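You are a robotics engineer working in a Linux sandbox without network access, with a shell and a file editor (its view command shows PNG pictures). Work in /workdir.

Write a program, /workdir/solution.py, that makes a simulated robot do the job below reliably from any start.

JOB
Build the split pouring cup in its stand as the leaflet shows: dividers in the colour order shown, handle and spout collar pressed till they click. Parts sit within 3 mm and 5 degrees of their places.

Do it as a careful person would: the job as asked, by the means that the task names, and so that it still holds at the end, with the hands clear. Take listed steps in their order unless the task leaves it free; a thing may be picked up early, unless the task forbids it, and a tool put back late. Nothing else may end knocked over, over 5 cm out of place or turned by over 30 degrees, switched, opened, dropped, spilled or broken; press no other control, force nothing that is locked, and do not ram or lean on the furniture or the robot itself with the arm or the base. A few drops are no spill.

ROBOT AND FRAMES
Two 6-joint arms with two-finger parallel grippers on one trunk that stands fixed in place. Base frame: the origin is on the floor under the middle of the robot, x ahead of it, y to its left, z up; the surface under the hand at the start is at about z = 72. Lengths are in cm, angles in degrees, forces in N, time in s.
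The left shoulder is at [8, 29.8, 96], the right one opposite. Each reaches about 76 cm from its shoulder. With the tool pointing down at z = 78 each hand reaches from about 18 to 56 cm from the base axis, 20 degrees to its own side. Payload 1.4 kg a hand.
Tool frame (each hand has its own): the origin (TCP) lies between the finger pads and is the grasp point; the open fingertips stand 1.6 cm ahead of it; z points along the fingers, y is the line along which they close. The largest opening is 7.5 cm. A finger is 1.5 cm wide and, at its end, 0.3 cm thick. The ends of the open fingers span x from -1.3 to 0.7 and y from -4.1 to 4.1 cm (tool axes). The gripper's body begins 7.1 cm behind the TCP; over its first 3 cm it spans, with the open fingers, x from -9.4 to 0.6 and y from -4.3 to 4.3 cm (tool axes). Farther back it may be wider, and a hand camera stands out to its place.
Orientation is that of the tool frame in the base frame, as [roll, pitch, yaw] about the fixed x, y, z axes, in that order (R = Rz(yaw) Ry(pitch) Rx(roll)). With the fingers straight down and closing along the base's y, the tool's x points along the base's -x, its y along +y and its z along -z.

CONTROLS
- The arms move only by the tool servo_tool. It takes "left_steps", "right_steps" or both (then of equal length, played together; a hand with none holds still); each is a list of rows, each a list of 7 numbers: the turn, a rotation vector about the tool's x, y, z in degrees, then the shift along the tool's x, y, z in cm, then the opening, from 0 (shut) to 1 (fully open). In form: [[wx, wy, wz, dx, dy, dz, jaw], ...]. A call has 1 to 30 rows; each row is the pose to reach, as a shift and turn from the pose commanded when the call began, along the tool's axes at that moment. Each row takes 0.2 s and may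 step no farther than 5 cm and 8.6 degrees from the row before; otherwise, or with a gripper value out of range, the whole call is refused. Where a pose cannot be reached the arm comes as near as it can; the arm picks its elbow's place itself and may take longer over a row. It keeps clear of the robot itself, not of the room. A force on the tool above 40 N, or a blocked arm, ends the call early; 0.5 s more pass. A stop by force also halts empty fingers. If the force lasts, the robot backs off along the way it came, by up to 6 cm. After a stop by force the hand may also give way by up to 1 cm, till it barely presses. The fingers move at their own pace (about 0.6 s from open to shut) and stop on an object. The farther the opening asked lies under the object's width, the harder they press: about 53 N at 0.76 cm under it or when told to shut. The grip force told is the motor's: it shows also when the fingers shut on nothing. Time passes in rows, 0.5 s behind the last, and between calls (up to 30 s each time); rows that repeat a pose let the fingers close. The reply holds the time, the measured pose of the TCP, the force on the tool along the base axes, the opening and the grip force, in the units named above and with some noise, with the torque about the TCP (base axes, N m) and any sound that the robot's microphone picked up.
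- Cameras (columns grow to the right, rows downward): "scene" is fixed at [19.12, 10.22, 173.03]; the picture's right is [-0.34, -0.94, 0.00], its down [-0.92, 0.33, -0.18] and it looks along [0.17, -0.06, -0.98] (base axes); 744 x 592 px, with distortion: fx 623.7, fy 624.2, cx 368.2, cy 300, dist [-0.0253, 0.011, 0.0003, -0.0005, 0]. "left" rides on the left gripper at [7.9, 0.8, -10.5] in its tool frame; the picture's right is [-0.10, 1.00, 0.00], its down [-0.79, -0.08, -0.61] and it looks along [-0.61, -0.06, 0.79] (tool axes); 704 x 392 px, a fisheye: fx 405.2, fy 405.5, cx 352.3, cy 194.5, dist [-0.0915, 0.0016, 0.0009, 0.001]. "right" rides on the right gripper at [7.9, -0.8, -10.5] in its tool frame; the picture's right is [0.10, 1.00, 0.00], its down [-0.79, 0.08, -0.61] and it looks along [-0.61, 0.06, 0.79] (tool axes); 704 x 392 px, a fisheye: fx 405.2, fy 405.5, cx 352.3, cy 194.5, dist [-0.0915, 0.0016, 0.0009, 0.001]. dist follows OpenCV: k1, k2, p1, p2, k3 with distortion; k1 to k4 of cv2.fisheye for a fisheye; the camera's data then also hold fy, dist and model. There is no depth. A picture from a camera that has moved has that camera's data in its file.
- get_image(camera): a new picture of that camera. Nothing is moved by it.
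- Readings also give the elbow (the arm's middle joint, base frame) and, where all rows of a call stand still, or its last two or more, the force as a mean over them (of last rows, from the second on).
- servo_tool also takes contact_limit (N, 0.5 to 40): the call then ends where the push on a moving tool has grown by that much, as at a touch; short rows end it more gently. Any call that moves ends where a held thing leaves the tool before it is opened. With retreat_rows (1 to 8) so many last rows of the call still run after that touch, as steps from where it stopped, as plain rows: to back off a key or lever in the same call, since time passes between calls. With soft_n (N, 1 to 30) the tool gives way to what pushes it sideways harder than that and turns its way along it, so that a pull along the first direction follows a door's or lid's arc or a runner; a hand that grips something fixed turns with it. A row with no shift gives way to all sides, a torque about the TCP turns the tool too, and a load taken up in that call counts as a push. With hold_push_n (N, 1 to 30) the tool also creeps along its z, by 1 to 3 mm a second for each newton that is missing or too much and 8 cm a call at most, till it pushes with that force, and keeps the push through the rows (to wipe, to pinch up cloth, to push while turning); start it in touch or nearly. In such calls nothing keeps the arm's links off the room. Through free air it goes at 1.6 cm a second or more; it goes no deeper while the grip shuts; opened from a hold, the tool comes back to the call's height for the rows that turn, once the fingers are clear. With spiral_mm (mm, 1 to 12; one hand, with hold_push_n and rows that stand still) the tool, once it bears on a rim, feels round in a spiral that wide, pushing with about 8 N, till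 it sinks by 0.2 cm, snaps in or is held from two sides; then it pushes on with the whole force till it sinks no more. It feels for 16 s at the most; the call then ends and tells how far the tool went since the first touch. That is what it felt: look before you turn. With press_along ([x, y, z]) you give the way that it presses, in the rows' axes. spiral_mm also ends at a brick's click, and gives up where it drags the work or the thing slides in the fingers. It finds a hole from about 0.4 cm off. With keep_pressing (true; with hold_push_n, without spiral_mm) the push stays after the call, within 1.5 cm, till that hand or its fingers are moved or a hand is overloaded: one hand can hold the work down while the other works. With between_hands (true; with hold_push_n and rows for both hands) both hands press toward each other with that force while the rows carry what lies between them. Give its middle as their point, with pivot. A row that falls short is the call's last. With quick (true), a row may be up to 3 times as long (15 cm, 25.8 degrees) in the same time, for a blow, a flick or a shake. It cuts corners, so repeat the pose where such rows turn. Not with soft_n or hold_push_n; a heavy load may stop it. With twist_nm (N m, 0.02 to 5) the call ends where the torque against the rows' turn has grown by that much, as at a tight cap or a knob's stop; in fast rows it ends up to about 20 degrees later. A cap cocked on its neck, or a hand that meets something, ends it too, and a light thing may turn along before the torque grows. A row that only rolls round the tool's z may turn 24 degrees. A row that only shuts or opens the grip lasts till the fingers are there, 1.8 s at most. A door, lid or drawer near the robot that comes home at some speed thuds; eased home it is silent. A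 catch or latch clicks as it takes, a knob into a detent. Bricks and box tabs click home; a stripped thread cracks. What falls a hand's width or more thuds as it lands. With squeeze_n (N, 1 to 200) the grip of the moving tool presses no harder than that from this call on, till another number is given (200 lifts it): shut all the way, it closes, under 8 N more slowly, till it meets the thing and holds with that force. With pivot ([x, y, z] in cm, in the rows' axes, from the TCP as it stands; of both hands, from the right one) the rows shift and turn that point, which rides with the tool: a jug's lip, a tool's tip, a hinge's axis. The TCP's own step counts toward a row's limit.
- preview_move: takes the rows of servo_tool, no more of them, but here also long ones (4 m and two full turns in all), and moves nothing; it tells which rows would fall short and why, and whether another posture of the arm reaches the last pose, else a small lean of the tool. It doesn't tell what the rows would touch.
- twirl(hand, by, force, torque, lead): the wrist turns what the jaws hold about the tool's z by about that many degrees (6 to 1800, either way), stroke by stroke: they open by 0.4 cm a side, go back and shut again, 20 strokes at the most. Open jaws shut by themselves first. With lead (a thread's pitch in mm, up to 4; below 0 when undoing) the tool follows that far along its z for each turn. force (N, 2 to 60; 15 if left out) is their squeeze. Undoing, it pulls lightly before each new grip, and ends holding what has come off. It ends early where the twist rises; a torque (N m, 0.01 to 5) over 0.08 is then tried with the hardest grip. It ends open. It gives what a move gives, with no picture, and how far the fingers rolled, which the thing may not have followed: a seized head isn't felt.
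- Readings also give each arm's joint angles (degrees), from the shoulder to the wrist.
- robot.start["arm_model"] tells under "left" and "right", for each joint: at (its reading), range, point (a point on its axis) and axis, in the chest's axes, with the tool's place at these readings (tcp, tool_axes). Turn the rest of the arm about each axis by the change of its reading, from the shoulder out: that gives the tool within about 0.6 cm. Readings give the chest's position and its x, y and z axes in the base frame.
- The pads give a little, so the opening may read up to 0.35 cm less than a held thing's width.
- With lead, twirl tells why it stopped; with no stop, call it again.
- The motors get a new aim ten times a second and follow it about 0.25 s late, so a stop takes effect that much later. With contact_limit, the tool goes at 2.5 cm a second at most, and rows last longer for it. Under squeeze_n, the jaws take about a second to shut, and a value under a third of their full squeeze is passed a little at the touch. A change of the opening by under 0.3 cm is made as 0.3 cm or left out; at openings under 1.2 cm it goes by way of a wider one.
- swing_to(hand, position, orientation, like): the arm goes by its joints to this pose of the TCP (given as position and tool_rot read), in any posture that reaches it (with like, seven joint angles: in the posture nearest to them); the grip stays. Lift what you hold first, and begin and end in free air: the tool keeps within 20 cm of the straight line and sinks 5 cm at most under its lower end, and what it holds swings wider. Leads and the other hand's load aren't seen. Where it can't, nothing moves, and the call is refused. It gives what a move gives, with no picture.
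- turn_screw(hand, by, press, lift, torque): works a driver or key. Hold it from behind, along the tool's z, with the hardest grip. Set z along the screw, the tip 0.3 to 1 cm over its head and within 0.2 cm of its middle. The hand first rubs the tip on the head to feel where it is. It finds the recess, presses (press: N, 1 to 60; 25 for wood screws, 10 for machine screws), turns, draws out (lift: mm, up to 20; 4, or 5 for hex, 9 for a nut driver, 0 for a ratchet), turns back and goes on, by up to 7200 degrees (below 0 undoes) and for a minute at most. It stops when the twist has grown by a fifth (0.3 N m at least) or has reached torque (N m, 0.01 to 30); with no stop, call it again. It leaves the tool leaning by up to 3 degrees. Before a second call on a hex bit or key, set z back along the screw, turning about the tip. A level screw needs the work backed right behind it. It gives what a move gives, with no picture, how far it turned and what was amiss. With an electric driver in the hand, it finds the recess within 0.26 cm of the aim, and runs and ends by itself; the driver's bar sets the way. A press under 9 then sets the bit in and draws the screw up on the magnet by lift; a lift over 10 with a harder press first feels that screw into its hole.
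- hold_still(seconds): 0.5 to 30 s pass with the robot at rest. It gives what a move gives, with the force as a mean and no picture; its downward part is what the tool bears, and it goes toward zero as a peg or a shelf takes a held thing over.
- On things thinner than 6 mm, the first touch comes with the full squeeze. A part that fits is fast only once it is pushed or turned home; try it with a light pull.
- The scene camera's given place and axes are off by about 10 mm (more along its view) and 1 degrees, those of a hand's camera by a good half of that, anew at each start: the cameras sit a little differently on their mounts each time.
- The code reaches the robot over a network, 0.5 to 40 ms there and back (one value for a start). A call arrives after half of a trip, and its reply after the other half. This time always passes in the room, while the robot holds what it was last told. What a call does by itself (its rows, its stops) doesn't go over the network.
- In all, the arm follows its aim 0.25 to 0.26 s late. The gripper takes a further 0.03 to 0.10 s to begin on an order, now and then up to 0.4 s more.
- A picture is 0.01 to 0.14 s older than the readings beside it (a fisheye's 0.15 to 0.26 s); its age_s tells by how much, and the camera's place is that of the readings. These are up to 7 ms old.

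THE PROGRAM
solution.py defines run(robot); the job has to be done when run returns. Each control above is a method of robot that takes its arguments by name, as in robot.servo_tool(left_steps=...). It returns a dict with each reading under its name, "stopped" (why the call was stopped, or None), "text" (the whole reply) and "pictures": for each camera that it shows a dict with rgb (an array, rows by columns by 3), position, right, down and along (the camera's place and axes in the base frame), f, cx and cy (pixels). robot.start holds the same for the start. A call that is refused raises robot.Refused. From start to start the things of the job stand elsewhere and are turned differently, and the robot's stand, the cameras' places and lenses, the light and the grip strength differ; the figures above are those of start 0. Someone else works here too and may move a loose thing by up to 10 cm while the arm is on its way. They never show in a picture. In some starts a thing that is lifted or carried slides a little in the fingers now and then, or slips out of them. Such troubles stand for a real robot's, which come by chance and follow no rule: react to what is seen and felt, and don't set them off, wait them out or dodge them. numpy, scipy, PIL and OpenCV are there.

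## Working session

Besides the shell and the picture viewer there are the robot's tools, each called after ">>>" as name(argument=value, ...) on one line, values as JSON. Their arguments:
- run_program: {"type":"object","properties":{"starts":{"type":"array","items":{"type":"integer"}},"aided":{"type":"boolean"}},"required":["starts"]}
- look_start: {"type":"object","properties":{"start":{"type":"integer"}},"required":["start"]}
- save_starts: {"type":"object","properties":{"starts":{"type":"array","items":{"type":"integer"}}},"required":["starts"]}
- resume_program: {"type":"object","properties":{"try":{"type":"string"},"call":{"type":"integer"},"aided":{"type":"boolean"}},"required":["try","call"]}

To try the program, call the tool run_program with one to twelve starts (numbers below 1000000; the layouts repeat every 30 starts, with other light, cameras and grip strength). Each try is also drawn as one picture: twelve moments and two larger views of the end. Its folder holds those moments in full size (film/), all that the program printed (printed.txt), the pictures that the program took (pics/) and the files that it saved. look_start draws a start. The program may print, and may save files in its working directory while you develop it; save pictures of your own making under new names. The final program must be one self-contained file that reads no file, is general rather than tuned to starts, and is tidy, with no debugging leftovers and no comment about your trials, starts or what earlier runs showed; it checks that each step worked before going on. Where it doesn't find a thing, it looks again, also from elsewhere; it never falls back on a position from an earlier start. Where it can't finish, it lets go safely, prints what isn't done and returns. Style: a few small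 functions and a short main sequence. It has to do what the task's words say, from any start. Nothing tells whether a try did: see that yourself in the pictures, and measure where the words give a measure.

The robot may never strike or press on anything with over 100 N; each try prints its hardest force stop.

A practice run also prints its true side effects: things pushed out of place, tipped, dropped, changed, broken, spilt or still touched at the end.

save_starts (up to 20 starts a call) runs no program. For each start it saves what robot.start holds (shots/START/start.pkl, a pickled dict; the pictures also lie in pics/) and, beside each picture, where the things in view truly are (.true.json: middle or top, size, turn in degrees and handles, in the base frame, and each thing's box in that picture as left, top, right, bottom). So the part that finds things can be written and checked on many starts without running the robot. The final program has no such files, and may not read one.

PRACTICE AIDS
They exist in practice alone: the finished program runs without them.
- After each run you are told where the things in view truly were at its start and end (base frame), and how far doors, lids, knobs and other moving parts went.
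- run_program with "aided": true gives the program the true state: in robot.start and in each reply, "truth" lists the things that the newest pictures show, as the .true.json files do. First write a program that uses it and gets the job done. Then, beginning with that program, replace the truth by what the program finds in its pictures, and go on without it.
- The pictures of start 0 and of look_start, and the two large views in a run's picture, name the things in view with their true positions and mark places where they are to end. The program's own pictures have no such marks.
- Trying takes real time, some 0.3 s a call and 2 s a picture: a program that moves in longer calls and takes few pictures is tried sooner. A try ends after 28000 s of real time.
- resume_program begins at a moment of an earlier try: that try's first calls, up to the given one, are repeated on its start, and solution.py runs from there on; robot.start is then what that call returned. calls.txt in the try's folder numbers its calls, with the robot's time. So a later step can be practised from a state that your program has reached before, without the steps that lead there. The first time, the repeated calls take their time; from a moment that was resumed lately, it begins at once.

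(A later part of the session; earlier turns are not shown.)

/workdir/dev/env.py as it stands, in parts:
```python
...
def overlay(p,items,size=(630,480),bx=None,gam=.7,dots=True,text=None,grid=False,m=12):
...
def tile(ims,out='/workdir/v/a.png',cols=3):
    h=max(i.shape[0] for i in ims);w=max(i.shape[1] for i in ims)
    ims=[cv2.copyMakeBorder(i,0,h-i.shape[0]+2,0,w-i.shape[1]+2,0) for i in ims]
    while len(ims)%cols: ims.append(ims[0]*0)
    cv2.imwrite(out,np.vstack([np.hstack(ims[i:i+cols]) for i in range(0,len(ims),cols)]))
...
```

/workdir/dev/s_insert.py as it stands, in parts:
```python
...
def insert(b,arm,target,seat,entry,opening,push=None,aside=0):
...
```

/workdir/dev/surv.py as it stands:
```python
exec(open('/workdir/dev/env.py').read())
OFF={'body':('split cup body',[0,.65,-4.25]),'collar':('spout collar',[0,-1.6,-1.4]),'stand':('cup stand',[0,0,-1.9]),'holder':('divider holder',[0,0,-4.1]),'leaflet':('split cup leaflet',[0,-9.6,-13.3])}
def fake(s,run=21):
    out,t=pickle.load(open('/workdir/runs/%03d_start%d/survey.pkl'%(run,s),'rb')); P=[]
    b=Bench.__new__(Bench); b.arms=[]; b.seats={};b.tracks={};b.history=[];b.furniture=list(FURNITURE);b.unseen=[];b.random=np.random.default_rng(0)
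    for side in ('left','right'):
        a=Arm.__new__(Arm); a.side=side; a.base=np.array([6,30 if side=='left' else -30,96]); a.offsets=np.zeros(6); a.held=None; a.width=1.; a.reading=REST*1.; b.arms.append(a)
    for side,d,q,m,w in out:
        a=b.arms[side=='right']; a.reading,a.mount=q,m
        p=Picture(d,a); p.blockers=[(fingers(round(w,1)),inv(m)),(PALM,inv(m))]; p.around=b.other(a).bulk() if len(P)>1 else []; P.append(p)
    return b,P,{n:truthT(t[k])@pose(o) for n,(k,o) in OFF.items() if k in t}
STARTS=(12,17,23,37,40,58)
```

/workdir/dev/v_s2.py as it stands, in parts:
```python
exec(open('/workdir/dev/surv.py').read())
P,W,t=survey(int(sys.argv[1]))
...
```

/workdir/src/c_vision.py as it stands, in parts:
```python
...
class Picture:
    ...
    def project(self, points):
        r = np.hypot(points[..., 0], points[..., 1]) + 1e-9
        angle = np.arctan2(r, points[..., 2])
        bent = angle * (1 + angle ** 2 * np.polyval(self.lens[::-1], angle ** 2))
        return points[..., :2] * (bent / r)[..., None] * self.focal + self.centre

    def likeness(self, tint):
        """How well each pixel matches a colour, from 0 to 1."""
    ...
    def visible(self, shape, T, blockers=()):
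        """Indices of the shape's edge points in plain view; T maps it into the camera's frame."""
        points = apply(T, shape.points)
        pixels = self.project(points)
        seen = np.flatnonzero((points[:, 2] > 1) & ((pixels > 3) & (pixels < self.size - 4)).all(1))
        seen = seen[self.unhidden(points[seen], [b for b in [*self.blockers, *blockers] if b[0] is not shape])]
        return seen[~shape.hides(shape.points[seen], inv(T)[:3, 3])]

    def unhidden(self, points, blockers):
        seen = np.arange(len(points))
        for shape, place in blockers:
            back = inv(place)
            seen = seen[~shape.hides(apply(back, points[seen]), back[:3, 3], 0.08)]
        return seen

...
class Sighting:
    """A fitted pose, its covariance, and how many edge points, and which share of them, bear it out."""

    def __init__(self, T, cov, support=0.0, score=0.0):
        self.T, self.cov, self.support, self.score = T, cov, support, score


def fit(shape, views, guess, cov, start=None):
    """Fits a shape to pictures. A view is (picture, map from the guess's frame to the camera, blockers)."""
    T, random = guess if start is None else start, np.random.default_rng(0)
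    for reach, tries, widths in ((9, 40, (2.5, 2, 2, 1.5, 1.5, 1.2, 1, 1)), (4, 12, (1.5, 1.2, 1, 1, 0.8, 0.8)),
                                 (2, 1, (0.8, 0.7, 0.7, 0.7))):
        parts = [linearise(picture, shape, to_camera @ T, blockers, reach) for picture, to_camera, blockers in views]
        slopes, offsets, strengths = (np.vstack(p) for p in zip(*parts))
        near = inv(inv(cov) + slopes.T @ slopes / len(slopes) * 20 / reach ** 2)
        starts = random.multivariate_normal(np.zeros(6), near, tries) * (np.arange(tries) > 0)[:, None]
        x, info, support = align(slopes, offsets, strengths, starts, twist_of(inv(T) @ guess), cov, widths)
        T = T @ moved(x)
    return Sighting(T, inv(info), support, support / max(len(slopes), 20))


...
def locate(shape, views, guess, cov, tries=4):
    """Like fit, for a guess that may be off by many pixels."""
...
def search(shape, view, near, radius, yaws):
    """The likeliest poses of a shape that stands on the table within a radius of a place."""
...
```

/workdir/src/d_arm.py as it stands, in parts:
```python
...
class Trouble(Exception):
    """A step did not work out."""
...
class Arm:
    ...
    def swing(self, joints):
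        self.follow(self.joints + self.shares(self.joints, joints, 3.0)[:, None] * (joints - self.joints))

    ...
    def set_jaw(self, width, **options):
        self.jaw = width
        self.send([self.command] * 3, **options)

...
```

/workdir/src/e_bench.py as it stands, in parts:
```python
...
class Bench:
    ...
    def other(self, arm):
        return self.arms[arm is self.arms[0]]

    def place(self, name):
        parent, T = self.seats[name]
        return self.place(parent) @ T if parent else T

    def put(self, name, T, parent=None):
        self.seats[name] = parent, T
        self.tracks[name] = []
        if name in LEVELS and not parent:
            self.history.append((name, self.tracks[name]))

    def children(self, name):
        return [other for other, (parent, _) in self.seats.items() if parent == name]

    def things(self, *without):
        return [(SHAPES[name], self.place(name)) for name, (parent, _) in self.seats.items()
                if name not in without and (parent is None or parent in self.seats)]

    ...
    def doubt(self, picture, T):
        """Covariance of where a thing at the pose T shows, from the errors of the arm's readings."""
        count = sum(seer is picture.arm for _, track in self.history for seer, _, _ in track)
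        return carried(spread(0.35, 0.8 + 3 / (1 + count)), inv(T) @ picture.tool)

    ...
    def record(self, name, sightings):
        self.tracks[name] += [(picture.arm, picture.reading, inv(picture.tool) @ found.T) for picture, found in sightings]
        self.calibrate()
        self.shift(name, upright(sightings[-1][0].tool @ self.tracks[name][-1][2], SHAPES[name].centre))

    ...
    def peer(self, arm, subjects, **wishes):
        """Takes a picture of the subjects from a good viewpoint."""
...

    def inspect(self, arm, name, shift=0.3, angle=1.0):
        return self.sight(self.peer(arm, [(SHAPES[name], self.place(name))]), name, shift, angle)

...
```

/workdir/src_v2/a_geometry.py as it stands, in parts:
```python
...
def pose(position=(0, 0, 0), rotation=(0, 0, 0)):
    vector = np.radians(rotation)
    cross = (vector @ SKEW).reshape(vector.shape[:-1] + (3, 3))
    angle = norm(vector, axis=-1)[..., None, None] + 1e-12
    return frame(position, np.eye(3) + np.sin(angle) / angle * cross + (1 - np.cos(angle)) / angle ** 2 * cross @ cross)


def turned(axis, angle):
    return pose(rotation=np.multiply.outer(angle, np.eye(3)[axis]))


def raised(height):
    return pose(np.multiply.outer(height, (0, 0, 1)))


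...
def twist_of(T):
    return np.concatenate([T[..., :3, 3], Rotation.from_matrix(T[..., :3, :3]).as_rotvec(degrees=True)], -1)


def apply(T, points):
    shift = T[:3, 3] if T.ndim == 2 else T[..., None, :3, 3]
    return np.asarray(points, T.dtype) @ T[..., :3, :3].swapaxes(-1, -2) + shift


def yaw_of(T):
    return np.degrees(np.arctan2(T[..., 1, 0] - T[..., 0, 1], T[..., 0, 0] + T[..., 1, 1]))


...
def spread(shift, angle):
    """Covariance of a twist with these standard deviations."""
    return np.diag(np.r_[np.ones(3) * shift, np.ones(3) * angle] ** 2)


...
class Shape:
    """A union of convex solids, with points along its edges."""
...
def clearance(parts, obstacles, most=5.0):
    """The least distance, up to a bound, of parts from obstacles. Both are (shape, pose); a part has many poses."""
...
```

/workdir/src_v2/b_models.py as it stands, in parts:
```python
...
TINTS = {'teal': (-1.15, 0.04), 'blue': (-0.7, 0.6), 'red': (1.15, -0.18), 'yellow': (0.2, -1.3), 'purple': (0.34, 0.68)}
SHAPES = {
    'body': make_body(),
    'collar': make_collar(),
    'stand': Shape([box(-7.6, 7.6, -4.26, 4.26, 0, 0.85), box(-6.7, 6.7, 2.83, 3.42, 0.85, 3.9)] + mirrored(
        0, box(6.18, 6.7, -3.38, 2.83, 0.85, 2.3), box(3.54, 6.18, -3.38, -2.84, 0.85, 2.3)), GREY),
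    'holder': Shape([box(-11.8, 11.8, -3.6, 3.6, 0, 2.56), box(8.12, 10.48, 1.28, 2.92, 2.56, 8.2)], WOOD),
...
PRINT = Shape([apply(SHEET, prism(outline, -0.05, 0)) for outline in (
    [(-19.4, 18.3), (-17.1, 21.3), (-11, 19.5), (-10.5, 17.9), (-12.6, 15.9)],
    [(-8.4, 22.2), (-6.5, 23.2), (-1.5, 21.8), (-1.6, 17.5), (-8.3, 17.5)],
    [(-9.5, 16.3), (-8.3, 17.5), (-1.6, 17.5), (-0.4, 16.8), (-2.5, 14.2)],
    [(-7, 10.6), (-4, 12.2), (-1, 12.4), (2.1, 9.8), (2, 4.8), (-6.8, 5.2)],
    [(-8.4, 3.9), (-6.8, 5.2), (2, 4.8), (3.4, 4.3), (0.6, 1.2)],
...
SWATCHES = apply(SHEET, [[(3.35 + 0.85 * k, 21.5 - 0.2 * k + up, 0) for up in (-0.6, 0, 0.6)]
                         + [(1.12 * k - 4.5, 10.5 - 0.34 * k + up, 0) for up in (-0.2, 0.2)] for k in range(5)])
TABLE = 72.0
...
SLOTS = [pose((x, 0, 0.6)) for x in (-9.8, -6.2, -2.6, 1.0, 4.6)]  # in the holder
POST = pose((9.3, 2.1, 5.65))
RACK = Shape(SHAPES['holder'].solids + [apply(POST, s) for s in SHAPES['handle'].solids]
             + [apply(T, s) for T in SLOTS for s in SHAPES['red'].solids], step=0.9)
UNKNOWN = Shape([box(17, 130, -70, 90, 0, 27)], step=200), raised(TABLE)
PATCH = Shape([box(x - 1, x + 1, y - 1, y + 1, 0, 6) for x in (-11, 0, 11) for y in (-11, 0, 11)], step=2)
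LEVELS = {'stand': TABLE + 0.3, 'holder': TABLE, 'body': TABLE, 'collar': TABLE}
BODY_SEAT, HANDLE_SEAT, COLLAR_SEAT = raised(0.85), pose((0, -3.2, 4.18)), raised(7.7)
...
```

```bash
cd /workdir && git init -q 2>/dev/null; mv src/g_handle.py src/h_handle.py; mv src/f_plan.py src/g_plan.py; cat > src/f_survey.py <<'E'
# ---------------------------------------------------------------- finding things

class Guess:
    """A place where a thing may stand, and how well the pictures bear it out."""

    def __init__(self, name, shape, T):
        self.shape, self.T, self.par = shape, T, 0.45 if name == 'body' else 0.3
        self.votes, self.sightings = 0, {}

    def weigh(self, bench, album):
        for picture in set(album) - set(self.sightings):
            view, cov = bench.view(picture), bench.doubt(picture, self.T) + spread((0.6, 0.6, 0.2), (0.3, 0.3, 2))
            in_view = len(picture.visible(self.shape, view[1] @ self.T, view[2])) > 40
            self.sightings[picture] = locate(self.shape, [view], self.T, cov, 2) if in_view else Sighting(self.T, cov)
        return sum(found.support - self.par * found.count for found in self.sightings.values())


def propose(bench, name, shape, picture, region, guesses):
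    """Adds what a search of the picture brings up to the guesses, in pairs: either way round."""
    for found in search(shape, bench.view(picture), *region)[:3]:
        T = pose((*apply(found.T, shape.centre * (0, 0, 1))[:2], LEVELS[name]), (0, 0, yaw_of(found.T)))
        if found.score > 0.25 and clearance([(shape, T[None])], bench.things())[0] > -1:
            same = [pair for pair in guesses for guess in pair if norm(twist_of(inv(guess.T) @ T) / np.repeat((2.5, 8), 3)) < 1]
            if not same:
                guesses.append((Guess(name, shape, T), Guess(name, shape, T @ turned(2, 180))))
            for guess in (same or guesses)[-1]:
                guess.votes += 1


def find(bench, name, album, near, radius, yaws=range(0, 360, 8)):
    """Looks for a thing on the table until pictures agree on its place and on which way round it stands."""
    shape, guesses, searched, best = bench.ensemble(name), [], [], None
    bench.seats.pop(name, None)
    for attempt in range(len(album) + 8):
        fresh = [picture for picture in album if picture not in searched]
        if not fresh or (best and best.votes > 1):
            aim = best.T if best and attempt % 3 else pose((*(near[:2] + bench.random.uniform(-0.5, 0.5, 2) * (radius - 8)), TABLE))
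            album.append(bench.glance(shape if aim is getattr(best, 'T', None) else PATCH, aim))
            fresh = album[-1:]
        searched.append(max(fresh, key=lambda picture: best.sightings[picture].support if best and picture in best.sightings else 0))
        propose(bench, name, shape, searched[-1], (near, radius, np.array(yaws)), guesses)
        if guesses:
            evidence = np.array([[guess.weigh(bench, album) for guess in pair] for pair in guesses])
            k, side = np.unravel_index(evidence.argmax(), evidence.shape)
            best = guesses[k][side] if evidence.max() > 30 else None
            print(name, attempt, len(album), evidence.round().tolist(), best and best.votes)
            if best and best.votes > 1 and evidence.max() > 100 and np.ptp(evidence[k]) > 40:
                bench.put(name, best.T)
                seen = [(picture, found) for picture, found in best.sightings.items() if found.score > best.par + 0.05]
                return bench.record(name, sorted(seen, key=lambda pair: pair[1].support))
    raise Trouble(f'the {name} is not to be found')
E
python3 - <<'E'
def sub(f,a,b):
    s=open(f).read(); assert a in s,(f,a); open(f,'w').write(s.replace(a,b,1))
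f='src/c_vision.py'
sub(f,'''    """A fitted pose, its covariance, and how many edge points, and which share of them, bear it out."""

    def __init__(self, T, cov, support=0.0, score=0.0):
        self.T, self.cov, self.support, self.score = T, cov, support, score
''','''    """A fitted pose, its covariance, and how many of the edge points in view bear it out."""

    def __init__(self, T, cov, support=0.0, count=0):
        self.T, self.cov, self.support, self.count, self.score = T, cov, support, count, support / max(count, 20)
''')
sub(f,"support, support / max(len(slopes), 20))","support, len(slopes))")
f='src/e_bench.py'
sub(f,'''    def things(self, *without):''','''    def ensemble(self, name):
        """The shape by which a thing is known from afar: with all that sits in it."""
        solids = [apply(self.seats[child][1], solid) for child in self.children(name) for solid in SHAPES[child].solids]
        return Shape(SHAPES[name].solids + solids, step=0.9) if solids else PRINT if name == 'leaflet' else SHAPES[name]

    def things(self, *without):''')
sub(f,'''    def inspect(self''','''    def glance(self, shape, T):
        """A picture from some way off, by one of the free hands and rather the nearer one."""
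        arm = min((arm for arm in self.arms if not arm.held),
                  key=lambda arm: norm(arm.base - T[:3, 3]) + self.random.normal(0, 8))
        return self.peer(arm, [(shape, T)], reach=(28, 55), apart=(arm.tool @ arm.mount)[:3, 3])

    def inspect(self''')
f='src/b_models.py'
s=open(f).read(); i=s.index('RACK = '); j=s.index('UNKNOWN =');k=s.index('PATCH =')
s=s[:i]+'''HALF_SPACE = Shape([box(-150, 150, 0, 50, -80, 80)], step=400)
UNSEEN = [(Shape([box(17, 130, -70, 90, 0, 27)], step=200), raised(TABLE))] + [
    (HALF_SPACE, turned(2, heading - 90) @ pose((0, 61, 100))) for heading in (-45, 0, 45)]  # until looked at
'''+s[k:]
s=s.replace("'body': TABLE, 'collar': TABLE}","'body': TABLE, 'collar': TABLE, 'leaflet': TABLE}")
open(f,'w').write(s)
E
cat > dev/t_find.py <<'E'
exec(open('/workdir/dev/surv.py').read())
for s in map(int,sys.argv[1:]):
    b,P,W=fake(s); album=P[2:8]+P[:2]; rest=P[8:]
    def gl(sh,T):
        print('   more'); return rest.pop()
    b.glance=gl
    for c,T in zip([*TINTS,'handle'],[*SLOTS,POST]): b.put(c,T,'holder')
    for n in ('holder','leaflet','stand','collar','body'):
        t0=time.time()
        try:
            if n=='leaflet': H=b.place('holder'); find(b,n,album,apply(H,(0,28,0)),24,yaw_of(H)+np.arange(-32,33,4))
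            else: find(b,n,album,np.array((58,12)),32)
            print(s,n,'  ->',twist_of(inv(W[n])@b.place(n)),'%.0f s'%(time.time()-t0),flush=True)
        except IndexError: print(s,n,'NOT FOUND')
    print(b.arms[0].offsets,b.arms[1].offsets)
E
export OMP_NUM_THREADS=1; (python3 dev/t_find.py 40 12 23 > /tmp/a.txt 2>&1 &  python3 dev/t_find.py 17 37 58 > /tmp/b.txt 2>&1; wait); cat /tmp/a.txt /tmp/b.txt | cut -c1-200
```

```text
holder 0 8 [[555.0, 142.0], [-56.0, -52.0]] 2
40 holder   -> [-0.62 -0.06 -0.06  0.    0.    0.92] 8 s
leaflet 0 8 [[677.0, 53.0], [416.0, 52.0]] 2
40 leaflet   -> [-0.63 -0.16  0.16  0.    0.   -0.23] 5 s
stand 0 8 [[209.0, 208.0], [202.0, 236.0]] 1
stand 1 8 [[209.0, 208.0], [202.0, 236.0], [258.0, 204.0], [118.0, 19.0], [336.0, -14.0]] 1
stand 2 8 [[209.0, 208.0], [202.0, 236.0], [258.0, 204.0], [118.0, 19.0], [336.0, -14.0], [86.0, 2.0]] 2
40 stand   -> [-0.52 -1.11 -0.03  0.    0.   -0.05] 21 s
collar 0 8 [[208.0, 48.0], [-325.0, -370.0]] 2
40 collar   -> [ 0.69  1.13 -0.27  0.    0.    1.5 ] 9 s
body 0 8 [[488.0, 424.0], [463.0, 390.0]] 2
40 body   -> [ 0.15  1.33 -0.14  0.    0.    0.83] 8 s
[-0.09 -0.15 -0.12  1.18  2.99  1.58] [ 0.11  0.2   0.04 -0.12  0.1  -1.76]
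holder 0 8 [[467.0, 108.0], [136.0, 428.0]] 2
12 holder   -> [ 0.31 -0.24  0.17  0.    0.    0.16] 7 s
leaflet 0 8 [[552.0, 5.0]] 3
12 leaflet   -> [ 0.77 -0.23  1.08  0.    0.   -1.34] 3 s
stand 0 8 [[686.0, 241.0], [83.0, 12.0]] 2
12 stand   -> [ 0.25 -0.34  0.02  0.    0.    0.12] 7 s
collar 0 8 [[416.0, 83.0]] 3
12 collar   -> [ 0.17 -0.12 -0.18  0.    0.    0.39] 7 s
body 0 8 [[-182.0, -300.0], [-115.0, -268.0]] None
body 1 8 [[-182.0, -300.0], [-115.0, -268.0], [-249.0, -194.0], [-253.0, -308.0], [-306.0, -253.0]] None
body 2 8 [[-182.0, -300.0], [-115.0, -268.0], [-249.0, -194.0], [-253.0, -308.0], [-306.0, -253.0], [187.0, 154.0], [-24.0, -52.0]] 2
   more
body 3 9 [[-208.0, -351.0], [-137.0, -311.0], [-249.0, -194.0], [-253.0, -308.0], [-320.0, -270.0], [187.0, 154.0], [-24.0, -52.0], [-149.0, -274.0]] 2
   more
body 4 10 [[-256.0, -415.0], [-182.0, -365.0], [-349.0, -270.0], [-371.0, -412.0], [-400.0, -379.0], [204.0, 163.0], [-24.0, -52.0], [-152.0, -276.0], [-184.0, -298.0], [-167.0, -233.0]] 2
12 body   -> [-0.1  -0.05 -0.36  0.    0.   -0.45] 33 s
[-0.22 -0.16 -0.07  1.08 -1.25 -5.47] [-0.07  0.44  0.26  3.11 -1.02  1.97]
holder 0 8 [[377.0, 152.0], [153.0, 127.0]] 2
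23 holder   -> [ 0.4   0.29 -0.09  0.    0.    0.96] 7 s
leaflet 0 8 [[520.0, 49.0], [80.0, 11.0]] 2
23 leaflet   -> [0.09 0.75 0.37 0.   0.   0.04] 4 s
stand 0 8 [[641.0, 168.0], [52.0, 129.0]] 1
stand 1 8 [[641.0, 168.0], [52.0, 129.0], [165.0, 121.0]] 3
23 stand   -> [-0.46  0.38 -0.02  0.    0.    0.21] 14 s
collar 0 8 [[275.0, -5.0]] 2
23 collar   -> [-0.37 -0.6  -0.51  0.    0.   -0.36] 8 s
body 0 8 [[397.0, 365.0], [-350.0, -441.0]] 2
   more
body 1 9 [[442.0, 422.0], [-423.0, -531.0], [-608.0, -657.0], [-468.0, -434.0]] 2
   more
body 2 10 [[442.0, 422.0], [-476.0, -610.0], [-721.0, -758.0], [-511.0, -461.0], [-487.0, -483.0]] 2
   more
body 3 11 [[506.0, 480.0], [-545.0, -643.0], [-830.0, -885.0], [-511.0, -461.0], [-570.0, -519.0]] 4
   more
23 body NOT FOUND
[-0.35 -0.43 -0.33 -1.78  0.58  1.46] [-0.04  0.18 -0.05 -0.33 -0.85  0.35]
holder 0 8 [[512.0, 230.0], [243.0, 278.0]] 2
17 holder   -> [ 0.25 -0.67 -0.09  0.    0.    0.72] 8 s
leaflet 0 8 [[432.0, 95.0], [426.0, 124.0], [474.0, 135.0]] 1
leaflet 1 8 [[432.0, 95.0], [426.0, 124.0], [474.0, 135.0], [126.0, 0.0], [135.0, -84.0]] 2
17 leaflet   -> [-0.19  0.29 -0.    0.    0.    0.11] 7 s
stand 0 8 [[949.0, 500.0], [3.0, 54.0]] 2
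17 stand   -> [ 0.13 -0.01  0.22  0.    0.    0.36] 9 s
collar 0 8 [[403.0, 45.0]] 3
17 collar   -> [-0.7   0.1  -0.11  0.    0.    0.3 ] 9 s
body 0 8 [[390.0, 337.0], [-402.0, -487.0]] 2
17 body   -> [-0.31 -0.62 -0.14  0.    0.    0.18] 8 s
[ 0.3   0.1  -0.    2.11  0.12  2.68] [ 0.13 -0.42 -0.05 -0.73  1.9   2.12]
holder 0 8 [[441.0, 199.0]] 3
37 holder   -> [-0.34 -0.15  0.33  0.    0.    0.11] 6 s
leaflet 0 8 [[106.0, 25.0], [174.0, -14.0], [285.0, -47.0]] 1
leaflet 1 8 [[106.0, 25.0], [174.0, -14.0], [285.0, -47.0], [399.0, -2.0], [143.0, -63.0], [82.0, -67.0]] 1
leaflet 2 8 [[106.0, 25.0], [174.0, -14.0], [285.0, -47.0], [399.0, -2.0], [143.0, -63.0], [82.0, -67.0]] 4
37 leaflet   -> [ 0.08  0.99  0.41  0.    0.   -0.42] 11 s
stand 0 8 [[1021.0, 500.0], [-87.0, -170.0]] 2
37 stand   -> [-0.41 -0.2   0.24  0.    0.   -0.18] 8 s
collar 0 8 [[516.0, 192.0]] 3
37 collar   -> [ 0.07  0.66 -0.26  0.    0.    0.39] 8 s
body 0 8 [[423.0, 367.0], [-508.0, -330.0]] 2
37 body   -> [-0.45  0.14  0.35  0.    0.   -0.34] 8 s
[-0.21 -0.4  -0.3  -2.2   0.21  0.84] [-0.26  0.04 -0.07 -0.48  0.98  1.05]
holder 0 8 [[479.0, 106.0], [-60.0, -95.0]] 2
58 holder   -> [-0.19 -0.7  -0.12  0.    0.    0.04] 7 s
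leaflet 0 8 [[153.0, 98.0], [230.0, 213.0], [55.0, 6.0]] 1
leaflet 1 8 [[153.0, 98.0], [230.0, 213.0], [55.0, 6.0], [229.0, 205.0]] 3
   more
leaflet 2 9 [[288.0, 80.0], [369.0, 192.0], [67.0, -5.0], [367.0, 192.0], [66.0, 8.0], [75.0, 5.0]] 3
58 leaflet   -> [ 0.33  0.45  0.14  0.    0.   -0.41] 10 s
stand 0 9 [[-11.0, -99.0], [108.0, 94.0], [-10.0, -12.0]] 1
stand 1 9 [[-11.0, -99.0], [108.0, 94.0], [-10.0, -12.0], [478.0, -3.0], [1.0, 47.0]] 1
stand 2 9 [[-11.0, -99.0], [108.0, 94.0], [-10.0, -12.0], [478.0, -3.0], [1.0, 47.0]] 2
58 stand   -> [ 0.27 -0.71 -0.06  0.    0.    0.07] 19 s
collar 0 9 [[366.0, -31.0]] 2
58 collar   -> [-0.16  0.82  0.14  0.    0.    0.86] 9 s
body 0 9 [[347.0, 253.0]] 1
body 1 9 [[347.0, 253.0], [264.0, 172.0]] 3
58 body   -> [-0.23  0.07 -0.03  0.    0.   -0.67] 11 s
[-0.3  -0.29 -0.08  0.42  1.61 -3.61] [ 0.01  0.11  0.08  1.29 -0.16 -3.45]
```

```bash
cd /workdir && cat > dev/t_f2.py <<'E'
exec(open('/workdir/dev/surv.py').read())
b,P,W=fake(40); album=P[2:8]+P[:2]
for c,T in zip([*TINTS,'handle'],[*SLOTS,POST]): b.put(c,T,'holder')
find(b,'holder',album,np.array((58,12)),32);H=b.place('holder'); find(b,'leaflet',album,apply(H,(0,28,0)),24,yaw_of(H)+np.arange(-32,33,4))
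G=[]; ims=[]
for p in album[:3]: propose(b,'stand',SHAPES['stand'],p,(np.array((58,12)),32,np.arange(0,360,8)),G)
for pair in G:
    g=pair[0]; e=g.weigh(b,album); p=max(album,key=lambda p:g.sightings[p].support); v=b.view(p)
    print(e,twist_of(inv(b.place('leaflet'))@g.T),clearance([(g.shape,g.T[None])],b.things()))
    ims.append(overlay(p,[(g.shape,v[1]@g.sightings[p].T)],size=(480,360),m=30))
tile(ims)
E
export OMP_NUM_THREADS=1; python3 dev/t_f2.py
```

```text
holder 0 8 [[555.0, 142.0], [-56.0, -52.0]] 2
leaflet 0 8 [[677.0, 53.0], [416.0, 52.0]] 2
209.3945128221104 [-12.57 -13.74   0.14   0.     0.   118.9 ] [3.91]
202.24186677714965 [-15.23  -9.     0.14   0.     0.   120.46] [0.29]
258.4325275015716 [-14.57 -15.26   0.14   0.     0.   119.5 ] [5.]
118.48187391179391 [ 22.82 -34.47   0.14   0.     0.   179.03] [-0.34]
335.69530227190484 [  9.98 -13.14   0.14   0.     0.    -0.18] [5.]
```

View /workdir/v/a.png

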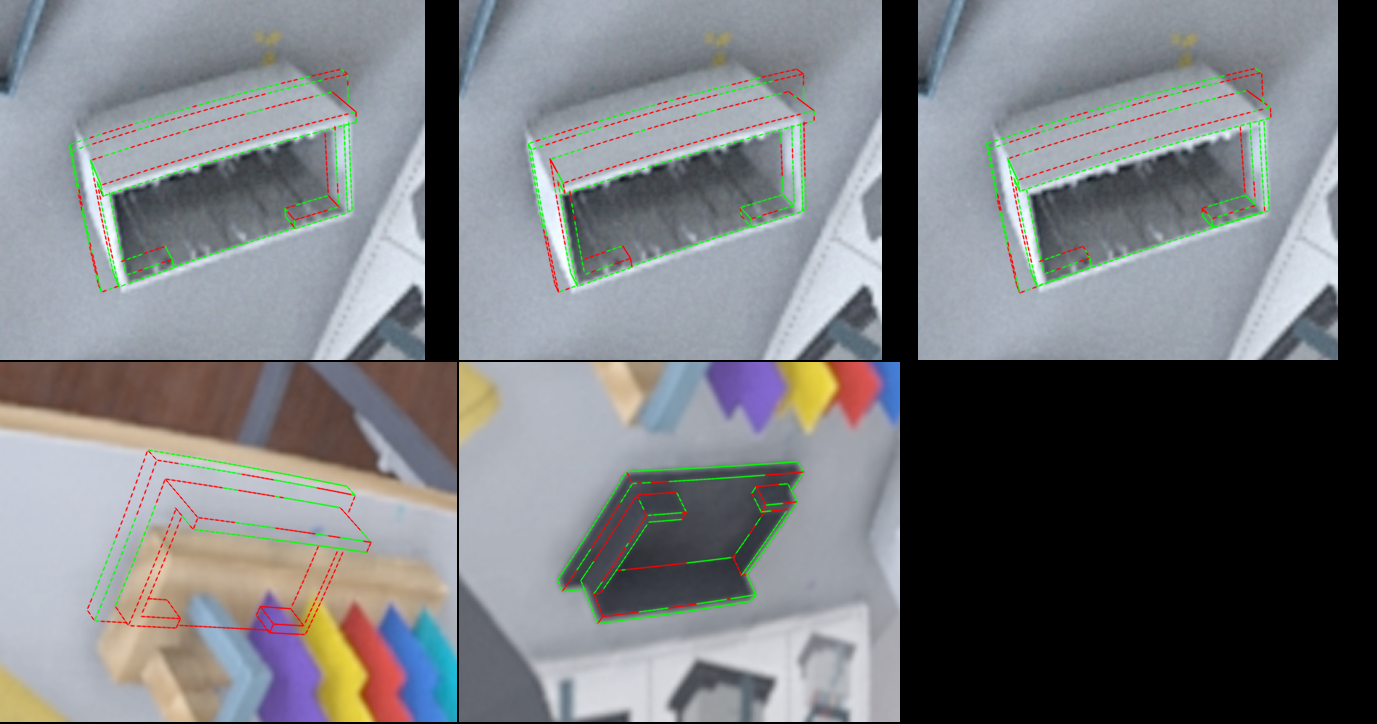

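```bash
cd /workdir && cat > src/f_survey.py <<'E'
# ---------------------------------------------------------------- finding things

FLIP = turned(2, 180)


class Guess:
    """A place where a thing may stand, either way round, and what the pictures say to it."""

    def __init__(self, name, shape, T):
        self.shape, self.T, self.par = shape, T, 0.45 if name == 'body' else 0.3
        self.voters, self.sightings, self.evidence = set(), {}, np.zeros(2)

    def covers(self, T):
        return any(norm(twist_of(inv(self.T) @ way) / np.repeat((2.5, 8), 3)) < 1 for way in (T, T @ FLIP))

    def weigh(self, bench, picture):
        view, self.sightings[picture] = bench.view(picture), []
        if len(picture.visible(self.shape, view[1] @ self.T, view[2])) > 40:
            ways = [(T, bench.doubt(picture, T) + spread((0.6, 0.6, 0.2), (0.3, 0.3, 2))) for T in (self.T, self.T @ FLIP)]
            first = [locate(self.shape, [view], T, cov, 2) for T, cov in ways]
            second = [fit(self.shape, [view], T, cov, other.T @ FLIP) for (T, cov), other in zip(ways, first[::-1])]
            self.sightings[picture] = [max(pair, key=self.worth) for pair in zip(first, second)]
            self.evidence += [self.worth(found) for found in self.sightings[picture]]

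    def worth(self, found):
        return found.support - self.par * found.count

    def good(self):
        """The pictures that bear it out the better way round, with their sightings; the clearest comes last."""
        seen = [(picture, both[self.evidence.argmax()]) for picture, both in self.sightings.items() if both]
        return sorted((pair for pair in seen if pair[1].score > self.par + 0.04), key=lambda pair: self.worth(pair[1]))


def propose(bench, name, shape, picture, region, guesses):
    """Adds to the guesses what a search of the picture brings up."""
    for found in search(shape, bench.view(picture), *region)[:3]:
        T = pose((*apply(found.T, shape.centre * (0, 0, 1))[:2], LEVELS[name]), (0, 0, yaw_of(found.T)))
        if found.score > 0.25 and clearance([(shape, T[None])], bench.things())[0] > -1:
            if not any(guess.covers(T) for guess in guesses):
                guesses.append(Guess(name, shape, T))
            next(guess for guess in guesses if guess.covers(T)).voters.add(picture)


def find(bench, name, album, near, radius, yaws=range(0, 360, 8)):
    """Looks for a thing on the table until pictures agree on its place and on which way round it stands."""
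    shape, guesses, searched, best = bench.ensemble(name), [], [], None
    bench.seats.pop(name, None)
    for attempt in range(len(album) + 9):
        fresh = [picture for picture in album if picture not in searched]
        if best and len(best.voters) < 2:
            fresh = [picture for picture, _ in best.good()[::-1] if picture in fresh] or fresh
        if not fresh or (best and len(best.voters) > 1):
            spot = pose((*near[:2] + bench.random.uniform(-1, 1, 2) * (radius - 16), TABLE))
            fresh = [bench.glance(shape, best.T) if best and attempt % 4 < 3 else bench.glance(PATCH, spot)]
            album += fresh
        searched.append(fresh[0])
        propose(bench, name, shape, fresh[0], (near, radius, np.array(yaws)), guesses)
        for guess, picture in itertools.product(guesses, album):
            if picture not in guess.sightings:
                guess.weigh(bench, picture)
        best = max((g for g in guesses if g.evidence.max() > 30), key=lambda g: g.evidence.max(), default=None)
        print(name, attempt, len(album), [g.evidence.round().tolist() for g in guesses], best and len(best.voters))
        if best and len(best.voters) > 1 and best.evidence.max() > 100 and np.ptp(best.evidence) > 35:
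            bench.put(name, best.T)
            return bench.record(name, best.good())
    raise Trouble(f'the {name} is not to be found')


def tally(picture, to_camera, blockers, spots):
    """For five groups of points, how well each shows each of the five colours."""
    points = apply(to_camera, spots.reshape(-1, 3))
    pixels = picture.project(points)
    seen = np.isin(np.arange(len(points)), picture.unhidden(points, [*picture.blockers, *blockers])) & (points[:, 2] > 1)
    matches = [cv2.remap(picture.likeness(tint), np.float32(pixels)[None], None, cv2.INTER_LINEAR)[0] * seen
               for tint in TINTS.values()]
    return np.reshape(matches, (5, 5, -1)).mean(2).T


def colours(bench, name, album, spots):
    """The colours at five groups of points on a thing, from as many pictures as it takes to be sure."""
    shape, counts = bench.ensemble(name), np.zeros((5, 5))
    for attempt in range(len(album) + 6):
        guess = bench.place(name)
        picture = album[attempt] if attempt < len(album) else bench.glance(shape, guess)
        view = bench.view(picture, name, *bench.children(name))
        found = locate(shape, [view], guess, bench.doubt(picture, guess) + spread(0.4, 1))
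        if found.score > 0.4:
            counts += tally(*view[:1], view[1] @ found.T, view[2], spots)
        ranked = sorted(itertools.permutations(range(5)), key=lambda order: -counts[range(5), order].sum())
        print(name, attempt, found.score.round(2), counts[range(5), ranked[0]], counts[range(5), ranked[0]].sum() - counts[range(5), ranked[1]].sum())
        if counts[range(5), ranked[0]].sum() > counts[range(5), ranked[1]].sum() + 1:
            return [list(TINTS)[k] for k in ranked[0]]
    raise Trouble(f'the colours of the {name} cannot be made out')


def survey(bench):
    """Finds everything on the table. Gives the order of the dividers that the leaflet shows."""
    album, bench.unseen = [arm.picture for arm in bench.arms], UNSEEN
    for arm in bench.arms:
        arm.swing(REST)
        arm.set_jaw(1.0)
    for k, aim in enumerate(((50, 20), (50, 0), (68, 25), (66, 5), (62, 5), (62, -12))):
        album.insert(k, bench.peer(bench.arms[k % 2], [(PATCH, pose((*aim, TABLE)))], reach=(38, 60)))
    middle = np.array((58, 12))
    for name, T in zip([*TINTS, 'handle'], [*SLOTS, POST]):
        bench.put(name, T, 'holder')
    find(bench, 'holder', album, middle, 32)
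    for name, T in zip(colours(bench, 'holder', album, apply(np.array(SLOTS), TAB)), SLOTS):
        bench.put(name, T, 'holder')
    T = bench.place('holder')
    find(bench, 'leaflet', album, apply(T, (0, 28, 0)), 24, yaw_of(T) + np.arange(-36, 37, 4))
    for name in ('collar', 'body'):
        find(bench, name, album, middle, 32)
    T = bench.place('leaflet')
    find(bench, 'stand', album, apply(T, (0, -13, 0)), 20, yaw_of(T) + np.arange(-16, 17, 4))
    outline = np.vstack([apply(inv(bench.place('stand')) @ bench.place(name), SHAPES[name].corners) for name in LEVELS])
    bench.furniture.append((HALF_SPACE, bench.place('stand') @ pose((0, outline[:, 1].max(), 0))))  # a wall may be behind
    bench.ground, bench.unseen = (outline.min(0)[:2], outline.max(0)[:2]), []
    return colours(bench, 'leaflet', album, SWATCHES)
E
python3 - <<'E'
def sub(f,a,b):
    s=open(f).read(); assert a in s,(f,a); open(f,'w').write(s.replace(a,b,1))
sub('/workdir/src/b_models.py',"POST = pose","TAB = np.array([(0, y, z) for y in (-0.7, 0, 0.7) for z in (8.6, 9.4)])  # points on a divider's top\nPOST = pose")
E
cat > dev/t_find.py <<'E'
exec(open('/workdir/dev/surv.py').read())
_find=find
def find(b,n,*a):
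    t0=time.time(); _find(b,n,*a); print('#',s,n,'  ->',twist_of(inv(W[n])@b.place(n)),'%.0f s'%(time.time()-t0),flush=True)
for s in map(int,sys.argv[1:]):
    b,P,W=fake(s); rest=P[8:]; first=P[2:8]
    def gl(sh,T):
        print('   more'); return rest.pop()
    b.glance=gl; b.peer=lambda *a,**k: first.pop(0)
    for a,p in zip(b.arms,P): a.picture=p; a.swing=a.set_jaw=lambda x:0
    try: print('#',survey(b), [n for T in SLOTS for n,(p,U) in b.seats.items() if U is T])
    except IndexError: print('# NOT FOUND')
E
export OMP_NUM_THREADS=1; (python3 dev/t_find.py 40 12 23 > /tmp/a.txt 2>&1 &  python3 dev/t_find.py 17 37 58 > /tmp/b.txt 2>&1; wait); cat /tmp/a.txt /tmp/b.txt | cut -c1-150
```

```text
holder 0 8 [[556.0, 161.0], [15.0, -8.0]] 1
holder 1 8 [[556.0, 161.0], [15.0, -8.0]] 2
# 40 holder   -> [-0.63 -0.06 -0.06  0.    0.    0.92] 13 s
holder 0 0.57 [1.   1.   0.81 0.   0.  ] 0.0
holder 1 0.41 [1.95 1.98 1.77 0.94 0.93] 1.8690983548022908
leaflet 0 8 [[676.0, 65.0], [386.0, 36.0]] 1
leaflet 1 8 [[676.0, 65.0], [386.0, 36.0]] 2
# 40 leaflet   -> [-0.63 -0.16  0.16  0.    0.   -0.24] 7 s
collar 0 8 [[210.0, 49.0]] 1
collar 1 8 [[210.0, 49.0]] 2
# 40 collar   -> [ 0.7   1.16 -0.29  0.    0.    1.48] 12 s
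body 0 8 [[491.0, 422.0]] 1
body 1 8 [[491.0, 422.0], [-399.0, -316.0]] 2
# 40 body   -> [ 0.15  1.34 -0.17  0.    0.    0.86] 12 s
stand 0 8 [] None
stand 1 8 [[337.0, -6.0], [308.0, -42.0], [128.0, 142.0]] 1
stand 2 8 [[337.0, -6.0], [308.0, -42.0], [128.0, 142.0], [63.0, 107.0]] 1
stand 3 8 [[337.0, -6.0], [308.0, -42.0], [128.0, 142.0], [63.0, 107.0]] 2
# 40 stand   -> [-0.49 -1.05 -0.08  0.    0.   -0.04] 11 s
leaflet 0 0.66 [0.85 0.88 0.81 0.81 0.92] 1.4271332249045372
# ['blue', 'yellow', 'purple', 'teal', 'red'] ['teal', 'blue', 'red', 'yellow', 'purple']
holder 0 8 [[483.0, 108.0], [136.0, 428.0]] 1
holder 1 8 [[483.0, 108.0], [136.0, 428.0], [119.0, 31.0]] 2
# 12 holder   -> [ 0.33 -0.17  0.18  0.    0.    0.19] 13 s
holder 0 0.58 [0.97 0.98 0.85 0.63 0.  ] 0.6293160915374756
holder 1 0.48 [1.89 1.15 1.19 1.3  0.99] 2.1429177737142684
leaflet 0 8 [[549.0, 14.0]] 1
leaflet 1 8 [[549.0, 14.0], [499.0, -1.0], [498.0, -4.0]] 2
# 12 leaflet   -> [ 0.54 -0.36 -0.19  0.    0.   -0.22] 7 s
collar 0 8 [[411.0, 84.0]] 1
collar 1 8 [[411.0, 84.0]] 2
# 12 collar   -> [ 0.19 -0.09 -0.22  0.    0.    0.45] 13 s
body 0 8 [[-193.0, -322.0], [-145.0, -285.0]] None
body 1 8 [[-193.0, -322.0], [-145.0, -285.0], [-253.0, -303.0], [-270.0, -218.0]] None
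body 2 8 [[-193.0, -322.0], [-145.0, -285.0], [-253.0, -303.0], [-270.0, -218.0], [188.0, 154.0]] 1
body 3 8 [[-193.0, -322.0], [-145.0, -285.0], [-253.0, -303.0], [-270.0, -218.0], [188.0, 154.0], [-182.0, -254.0], [-634.0, -597.0], [-467.0, -443.0]
body 4 8 [[-193.0, -322.0], [-145.0, -285.0], [-253.0, -303.0], [-270.0, -218.0], [188.0, 154.0], [-182.0, -254.0], [-634.0, -597.0], [-467.0, -443.0]
body 5 8 [[-193.0, -322.0], [-145.0, -285.0], [-253.0, -303.0], [-270.0, -218.0], [188.0, 154.0], [-182.0, -254.0], [-634.0, -597.0], [-467.0, -443.0]
body 6 8 [[-193.0, -322.0], [-145.0, -285.0], [-253.0, -303.0], [-270.0, -218.0], [188.0, 154.0], [-182.0, -254.0], [-634.0, -597.0], [-467.0, -443.0]
body 7 8 [[-193.0, -322.0], [-145.0, -285.0], [-253.0, -303.0], [-270.0, -218.0], [188.0, 154.0], [-182.0, -254.0], [-634.0, -597.0], [-467.0, -443.0]
   more
body 8 9 [[-216.0, -376.0], [-166.0, -330.0], [-253.0, -303.0], [-285.0, -233.0], [188.0, 154.0], [-182.0, -254.0], [-634.0, -597.0], [-467.0, -443.0]
   more
body 9 10 [[-281.0, -429.0], [-226.0, -396.0], [-372.0, -407.0], [-367.0, -336.0], [205.0, 164.0], [-182.0, -254.0], [-634.0, -597.0], [-467.0, -443.0
   more
body 10 11 [[-343.0, -488.0], [-295.0, -467.0], [-471.0, -484.0], [-452.0, -396.0], [282.0, 228.0], [-182.0, -254.0], [-634.0, -597.0], [-467.0, -443.
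   more
# NOT FOUND
holder 0 8 [[377.0, 152.0], [153.0, 138.0]] 1
holder 1 8 [[377.0, 152.0], [153.0, 138.0]] 2
# 23 holder   -> [ 0.4   0.29 -0.09  0.    0.    0.96] 12 s
holder 0 0.49 [0.99 0.95 0.97 0.98 0.95] 1.8997775815345932
leaflet 0 8 [[521.0, 84.0], [81.0, 16.0]] 1
leaflet 1 8 [[521.0, 84.0], [81.0, 16.0]] 2
# 23 leaflet   -> [0.1  0.75 0.38 0.   0.   0.03] 6 s
collar 0 8 [[275.0, 2.0]] 1
collar 1 8 [[275.0, 2.0]] 2
# 23 collar   -> [-0.27 -0.57 -0.6   0.    0.   -0.27] 13 s
body 0 8 [[395.0, 374.0]] 1
body 1 8 [[395.0, 374.0], [-204.0, -238.0]] 2
   more
body 2 9 [[441.0, 431.0], [-204.0, -238.0], [-720.0, -640.0], [-665.0, -788.0]] 2
   more
body 3 10 [[441.0, 431.0], [-204.0, -238.0], [-812.0, -761.0], [-787.0, -923.0], [-484.0, -461.0], [-320.0, -462.0], [-525.0, -654.0]] 2
   more
body 4 11 [[505.0, 489.0], [-204.0, -238.0], [-921.0, -853.0], [-897.0, -1016.0], [-484.0, -461.0], [-408.0, -527.0], [-600.0, -700.0]] 3
   more
# NOT FOUND
holder 0 8 [[512.0, 232.0], [243.0, 278.0]] 1
holder 1 8 [[512.0, 232.0], [243.0, 278.0]] 2
# 17 holder   -> [ 0.25 -0.67 -0.09  0.    0.    0.72] 13 s
holder 0 0.46 [1.   0.93 0.98 0.85 0.93] 1.7831218727263405
leaflet 0 8 [[467.0, 127.0], [415.0, 124.0]] 1
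leaflet 1 8 [[467.0, 127.0], [415.0, 124.0], [138.0, -25.0], [142.0, -10.0]] 2
# 17 leaflet   -> [-0.21  0.3  -0.02  0.    0.    0.12] 8 s
collar 0 8 [[403.0, 42.0]] 1
collar 1 8 [[403.0, 42.0]] 2
# 17 collar   -> [-0.7   0.02 -0.15  0.    0.    0.14] 13 s
body 0 8 [[389.0, 352.0], [-235.0, -335.0]] 1
body 1 8 [[389.0, 352.0], [-235.0, -335.0], [-165.0, -250.0]] 2
# 17 body   -> [-0.3  -0.19 -0.32  0.    0.    0.03] 14 s
stand 0 8 [[951.0, 508.0], [-57.0, -50.0]] 1
stand 1 8 [[951.0, 508.0], [-57.0, -50.0]] 2
# 17 stand   -> [ 0.07 -0.    0.25  0.    0.    0.38] 6 s
leaflet 0 0.56 [0.58 0.55 0.19 0.   0.  ] 0.0
leaflet 1 0.0 [0.58 0.55 0.19 0.   0.  ] 0.0
leaflet 2 0.63 [0.58 0.55 0.19 0.   0.  ] 0.0
leaflet 3 0.65 [1.23 1.39 1.02 0.7  0.97] 1.5092143565416336
# ['blue', 'yellow', 'purple', 'teal', 'red'] ['teal', 'blue', 'red', 'yellow', 'purple']
holder 0 8 [[441.0, 199.0]] 1
holder 1 8 [[441.0, 199.0]] 2
# 37 holder   -> [-0.34 -0.15  0.33  0.    0.    0.11] 10 s
holder 0 0.46 [0.98 0.84 0.9  0.76 0.94] 1.5945396311581135
leaflet 0 8 [[174.0, -15.0], [352.0, -34.0], [-33.0, -30.0]] 1
leaflet 1 8 [[174.0, -15.0], [352.0, -34.0], [-33.0, -30.0], [403.0, 71.0], [151.0, -55.0], [131.0, -62.0]] 1
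leaflet 2 8 [[174.0, -15.0], [352.0, -34.0], [-33.0, -30.0], [403.0, 71.0], [151.0, -55.0], [131.0, -62.0]] 2
# 37 leaflet   -> [ 0.03  0.86  0.28  0.    0.   -0.3 ] 12 s
collar 0 8 [[514.0, 193.0]] 1
collar 1 8 [[514.0, 193.0]] 2
# 37 collar   -> [ 0.09  0.67 -0.25  0.    0.    0.47] 14 s
body 0 8 [[419.0, 369.0], [-386.0, -514.0]] 1
body 1 8 [[419.0, 369.0], [-386.0, -514.0]] 2
# 37 body   -> [-0.45  0.17  0.3   0.    0.   -0.37] 13 s
stand 0 8 [[1033.0, 521.0], [139.0, 110.0], [-42.0, -82.0]] 1
stand 1 8 [[1033.0, 521.0], [139.0, 110.0], [-42.0, -82.0]] 2
# 37 stand   -> [-0.49  0.    0.2   0.    0.   -0.43] 8 s
leaflet 0 0.48 [0. 0. 0. 0. 0.] 0.0
leaflet 1 0.43 [0. 0. 0. 0. 0.] 0.0
leaflet 2 0.36 [0. 0. 0. 0. 0.] 0.0
leaflet 3 0.64 [0.33 0.4  0.4  0.37 0.4 ] 0.6723345916252583
leaflet 4 0.62 [0.98 1.27 0.58 0.37 0.4 ] 0.7677202807995807
leaflet 5 0.63 [1.59 2.1  1.4  1.12 1.37] 2.297590310452506
# ['blue', 'yellow', 'purple', 'teal', 'red'] ['teal', 'blue', 'red', 'yellow', 'purple']
holder 0 8 [[479.0, 117.0], [-49.0, -39.0]] 1
holder 1 8 [[479.0, 117.0], [-49.0, -39.0], [124.0, 109.0], [176.0, 445.0]] 2
# 58 holder   -> [-0.13 -0.27 -0.07  0.    0.   -0.38] 15 s
holder 0 0.6 [0. 0. 0. 0. 0.] 0.0
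holder 1 0.5 [0.41 1.   0.97 0.97 0.99] 1.3746148645877838
leaflet 0 8 [[226.0, 205.0], [100.0, -0.0]] 1
leaflet 1 8 [[226.0, 205.0], [100.0, -0.0], [157.0, -100.0], [147.0, -71.0]] 2
   more
leaflet 2 9 [[363.0, 175.0], [131.0, -11.0], [171.0, -94.0], [166.0, -76.0], [60.0, -61.0], [74.0, 33.0]] 3
# 58 leaflet   -> [ 0.41  0.61  0.17  0.    0.   -0.51] 12 s
collar 0 9 [[367.0, -24.0]] 1
collar 1 9 [[367.0, -24.0]] 2
# 58 collar   -> [-0.04  0.74  0.22  0.    0.    0.82] 16 s
body 0 9 [] None
body 1 9 [[-264.0, -157.0], [-664.0, -726.0]] None
body 2 9 [[-264.0, -157.0], [-664.0, -726.0], [328.0, 231.0], [-191.0, -237.0]] 1
body 3 9 [[-264.0, -157.0], [-664.0, -726.0], [328.0, 231.0], [-191.0, -237.0], [293.0, 201.0]] 2
# 58 body   -> [-0.22 -0.25 -0.05  0.    0.   -0.83] 27 s
stand 0 9 [] None
stand 1 9 [[486.0, 2.0], [93.0, -7.0]] 1
stand 2 9 [[486.0, 2.0], [93.0, -7.0]] 2
# 58 stand   -> [ 0.25 -0.57  0.01  0.    0.   -0.07] 6 s
leaflet 0 0.69 [0. 0. 0. 0. 0.] 0.0
leaflet 1 0.67 [0. 0. 0. 0. 0.] 0.0
leaflet 2 0.8 [0. 0. 0. 0. 0.] 0.0
leaflet 3 0.54 [0.37 0.38 0.38 0.39 0.37] 0.7378008148810549
leaflet 4 0.65 [0.37 0.38 0.38 0.39 0.37] 0.7378008148810549
leaflet 5 0.59 [0.87 0.74 0.76 0.76 0.74] 1.4785137406106656
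# ['blue', 'yellow', 'purple', 'teal', 'red'] ['teal', 'blue', 'red', 'yellow', 'purple']
```

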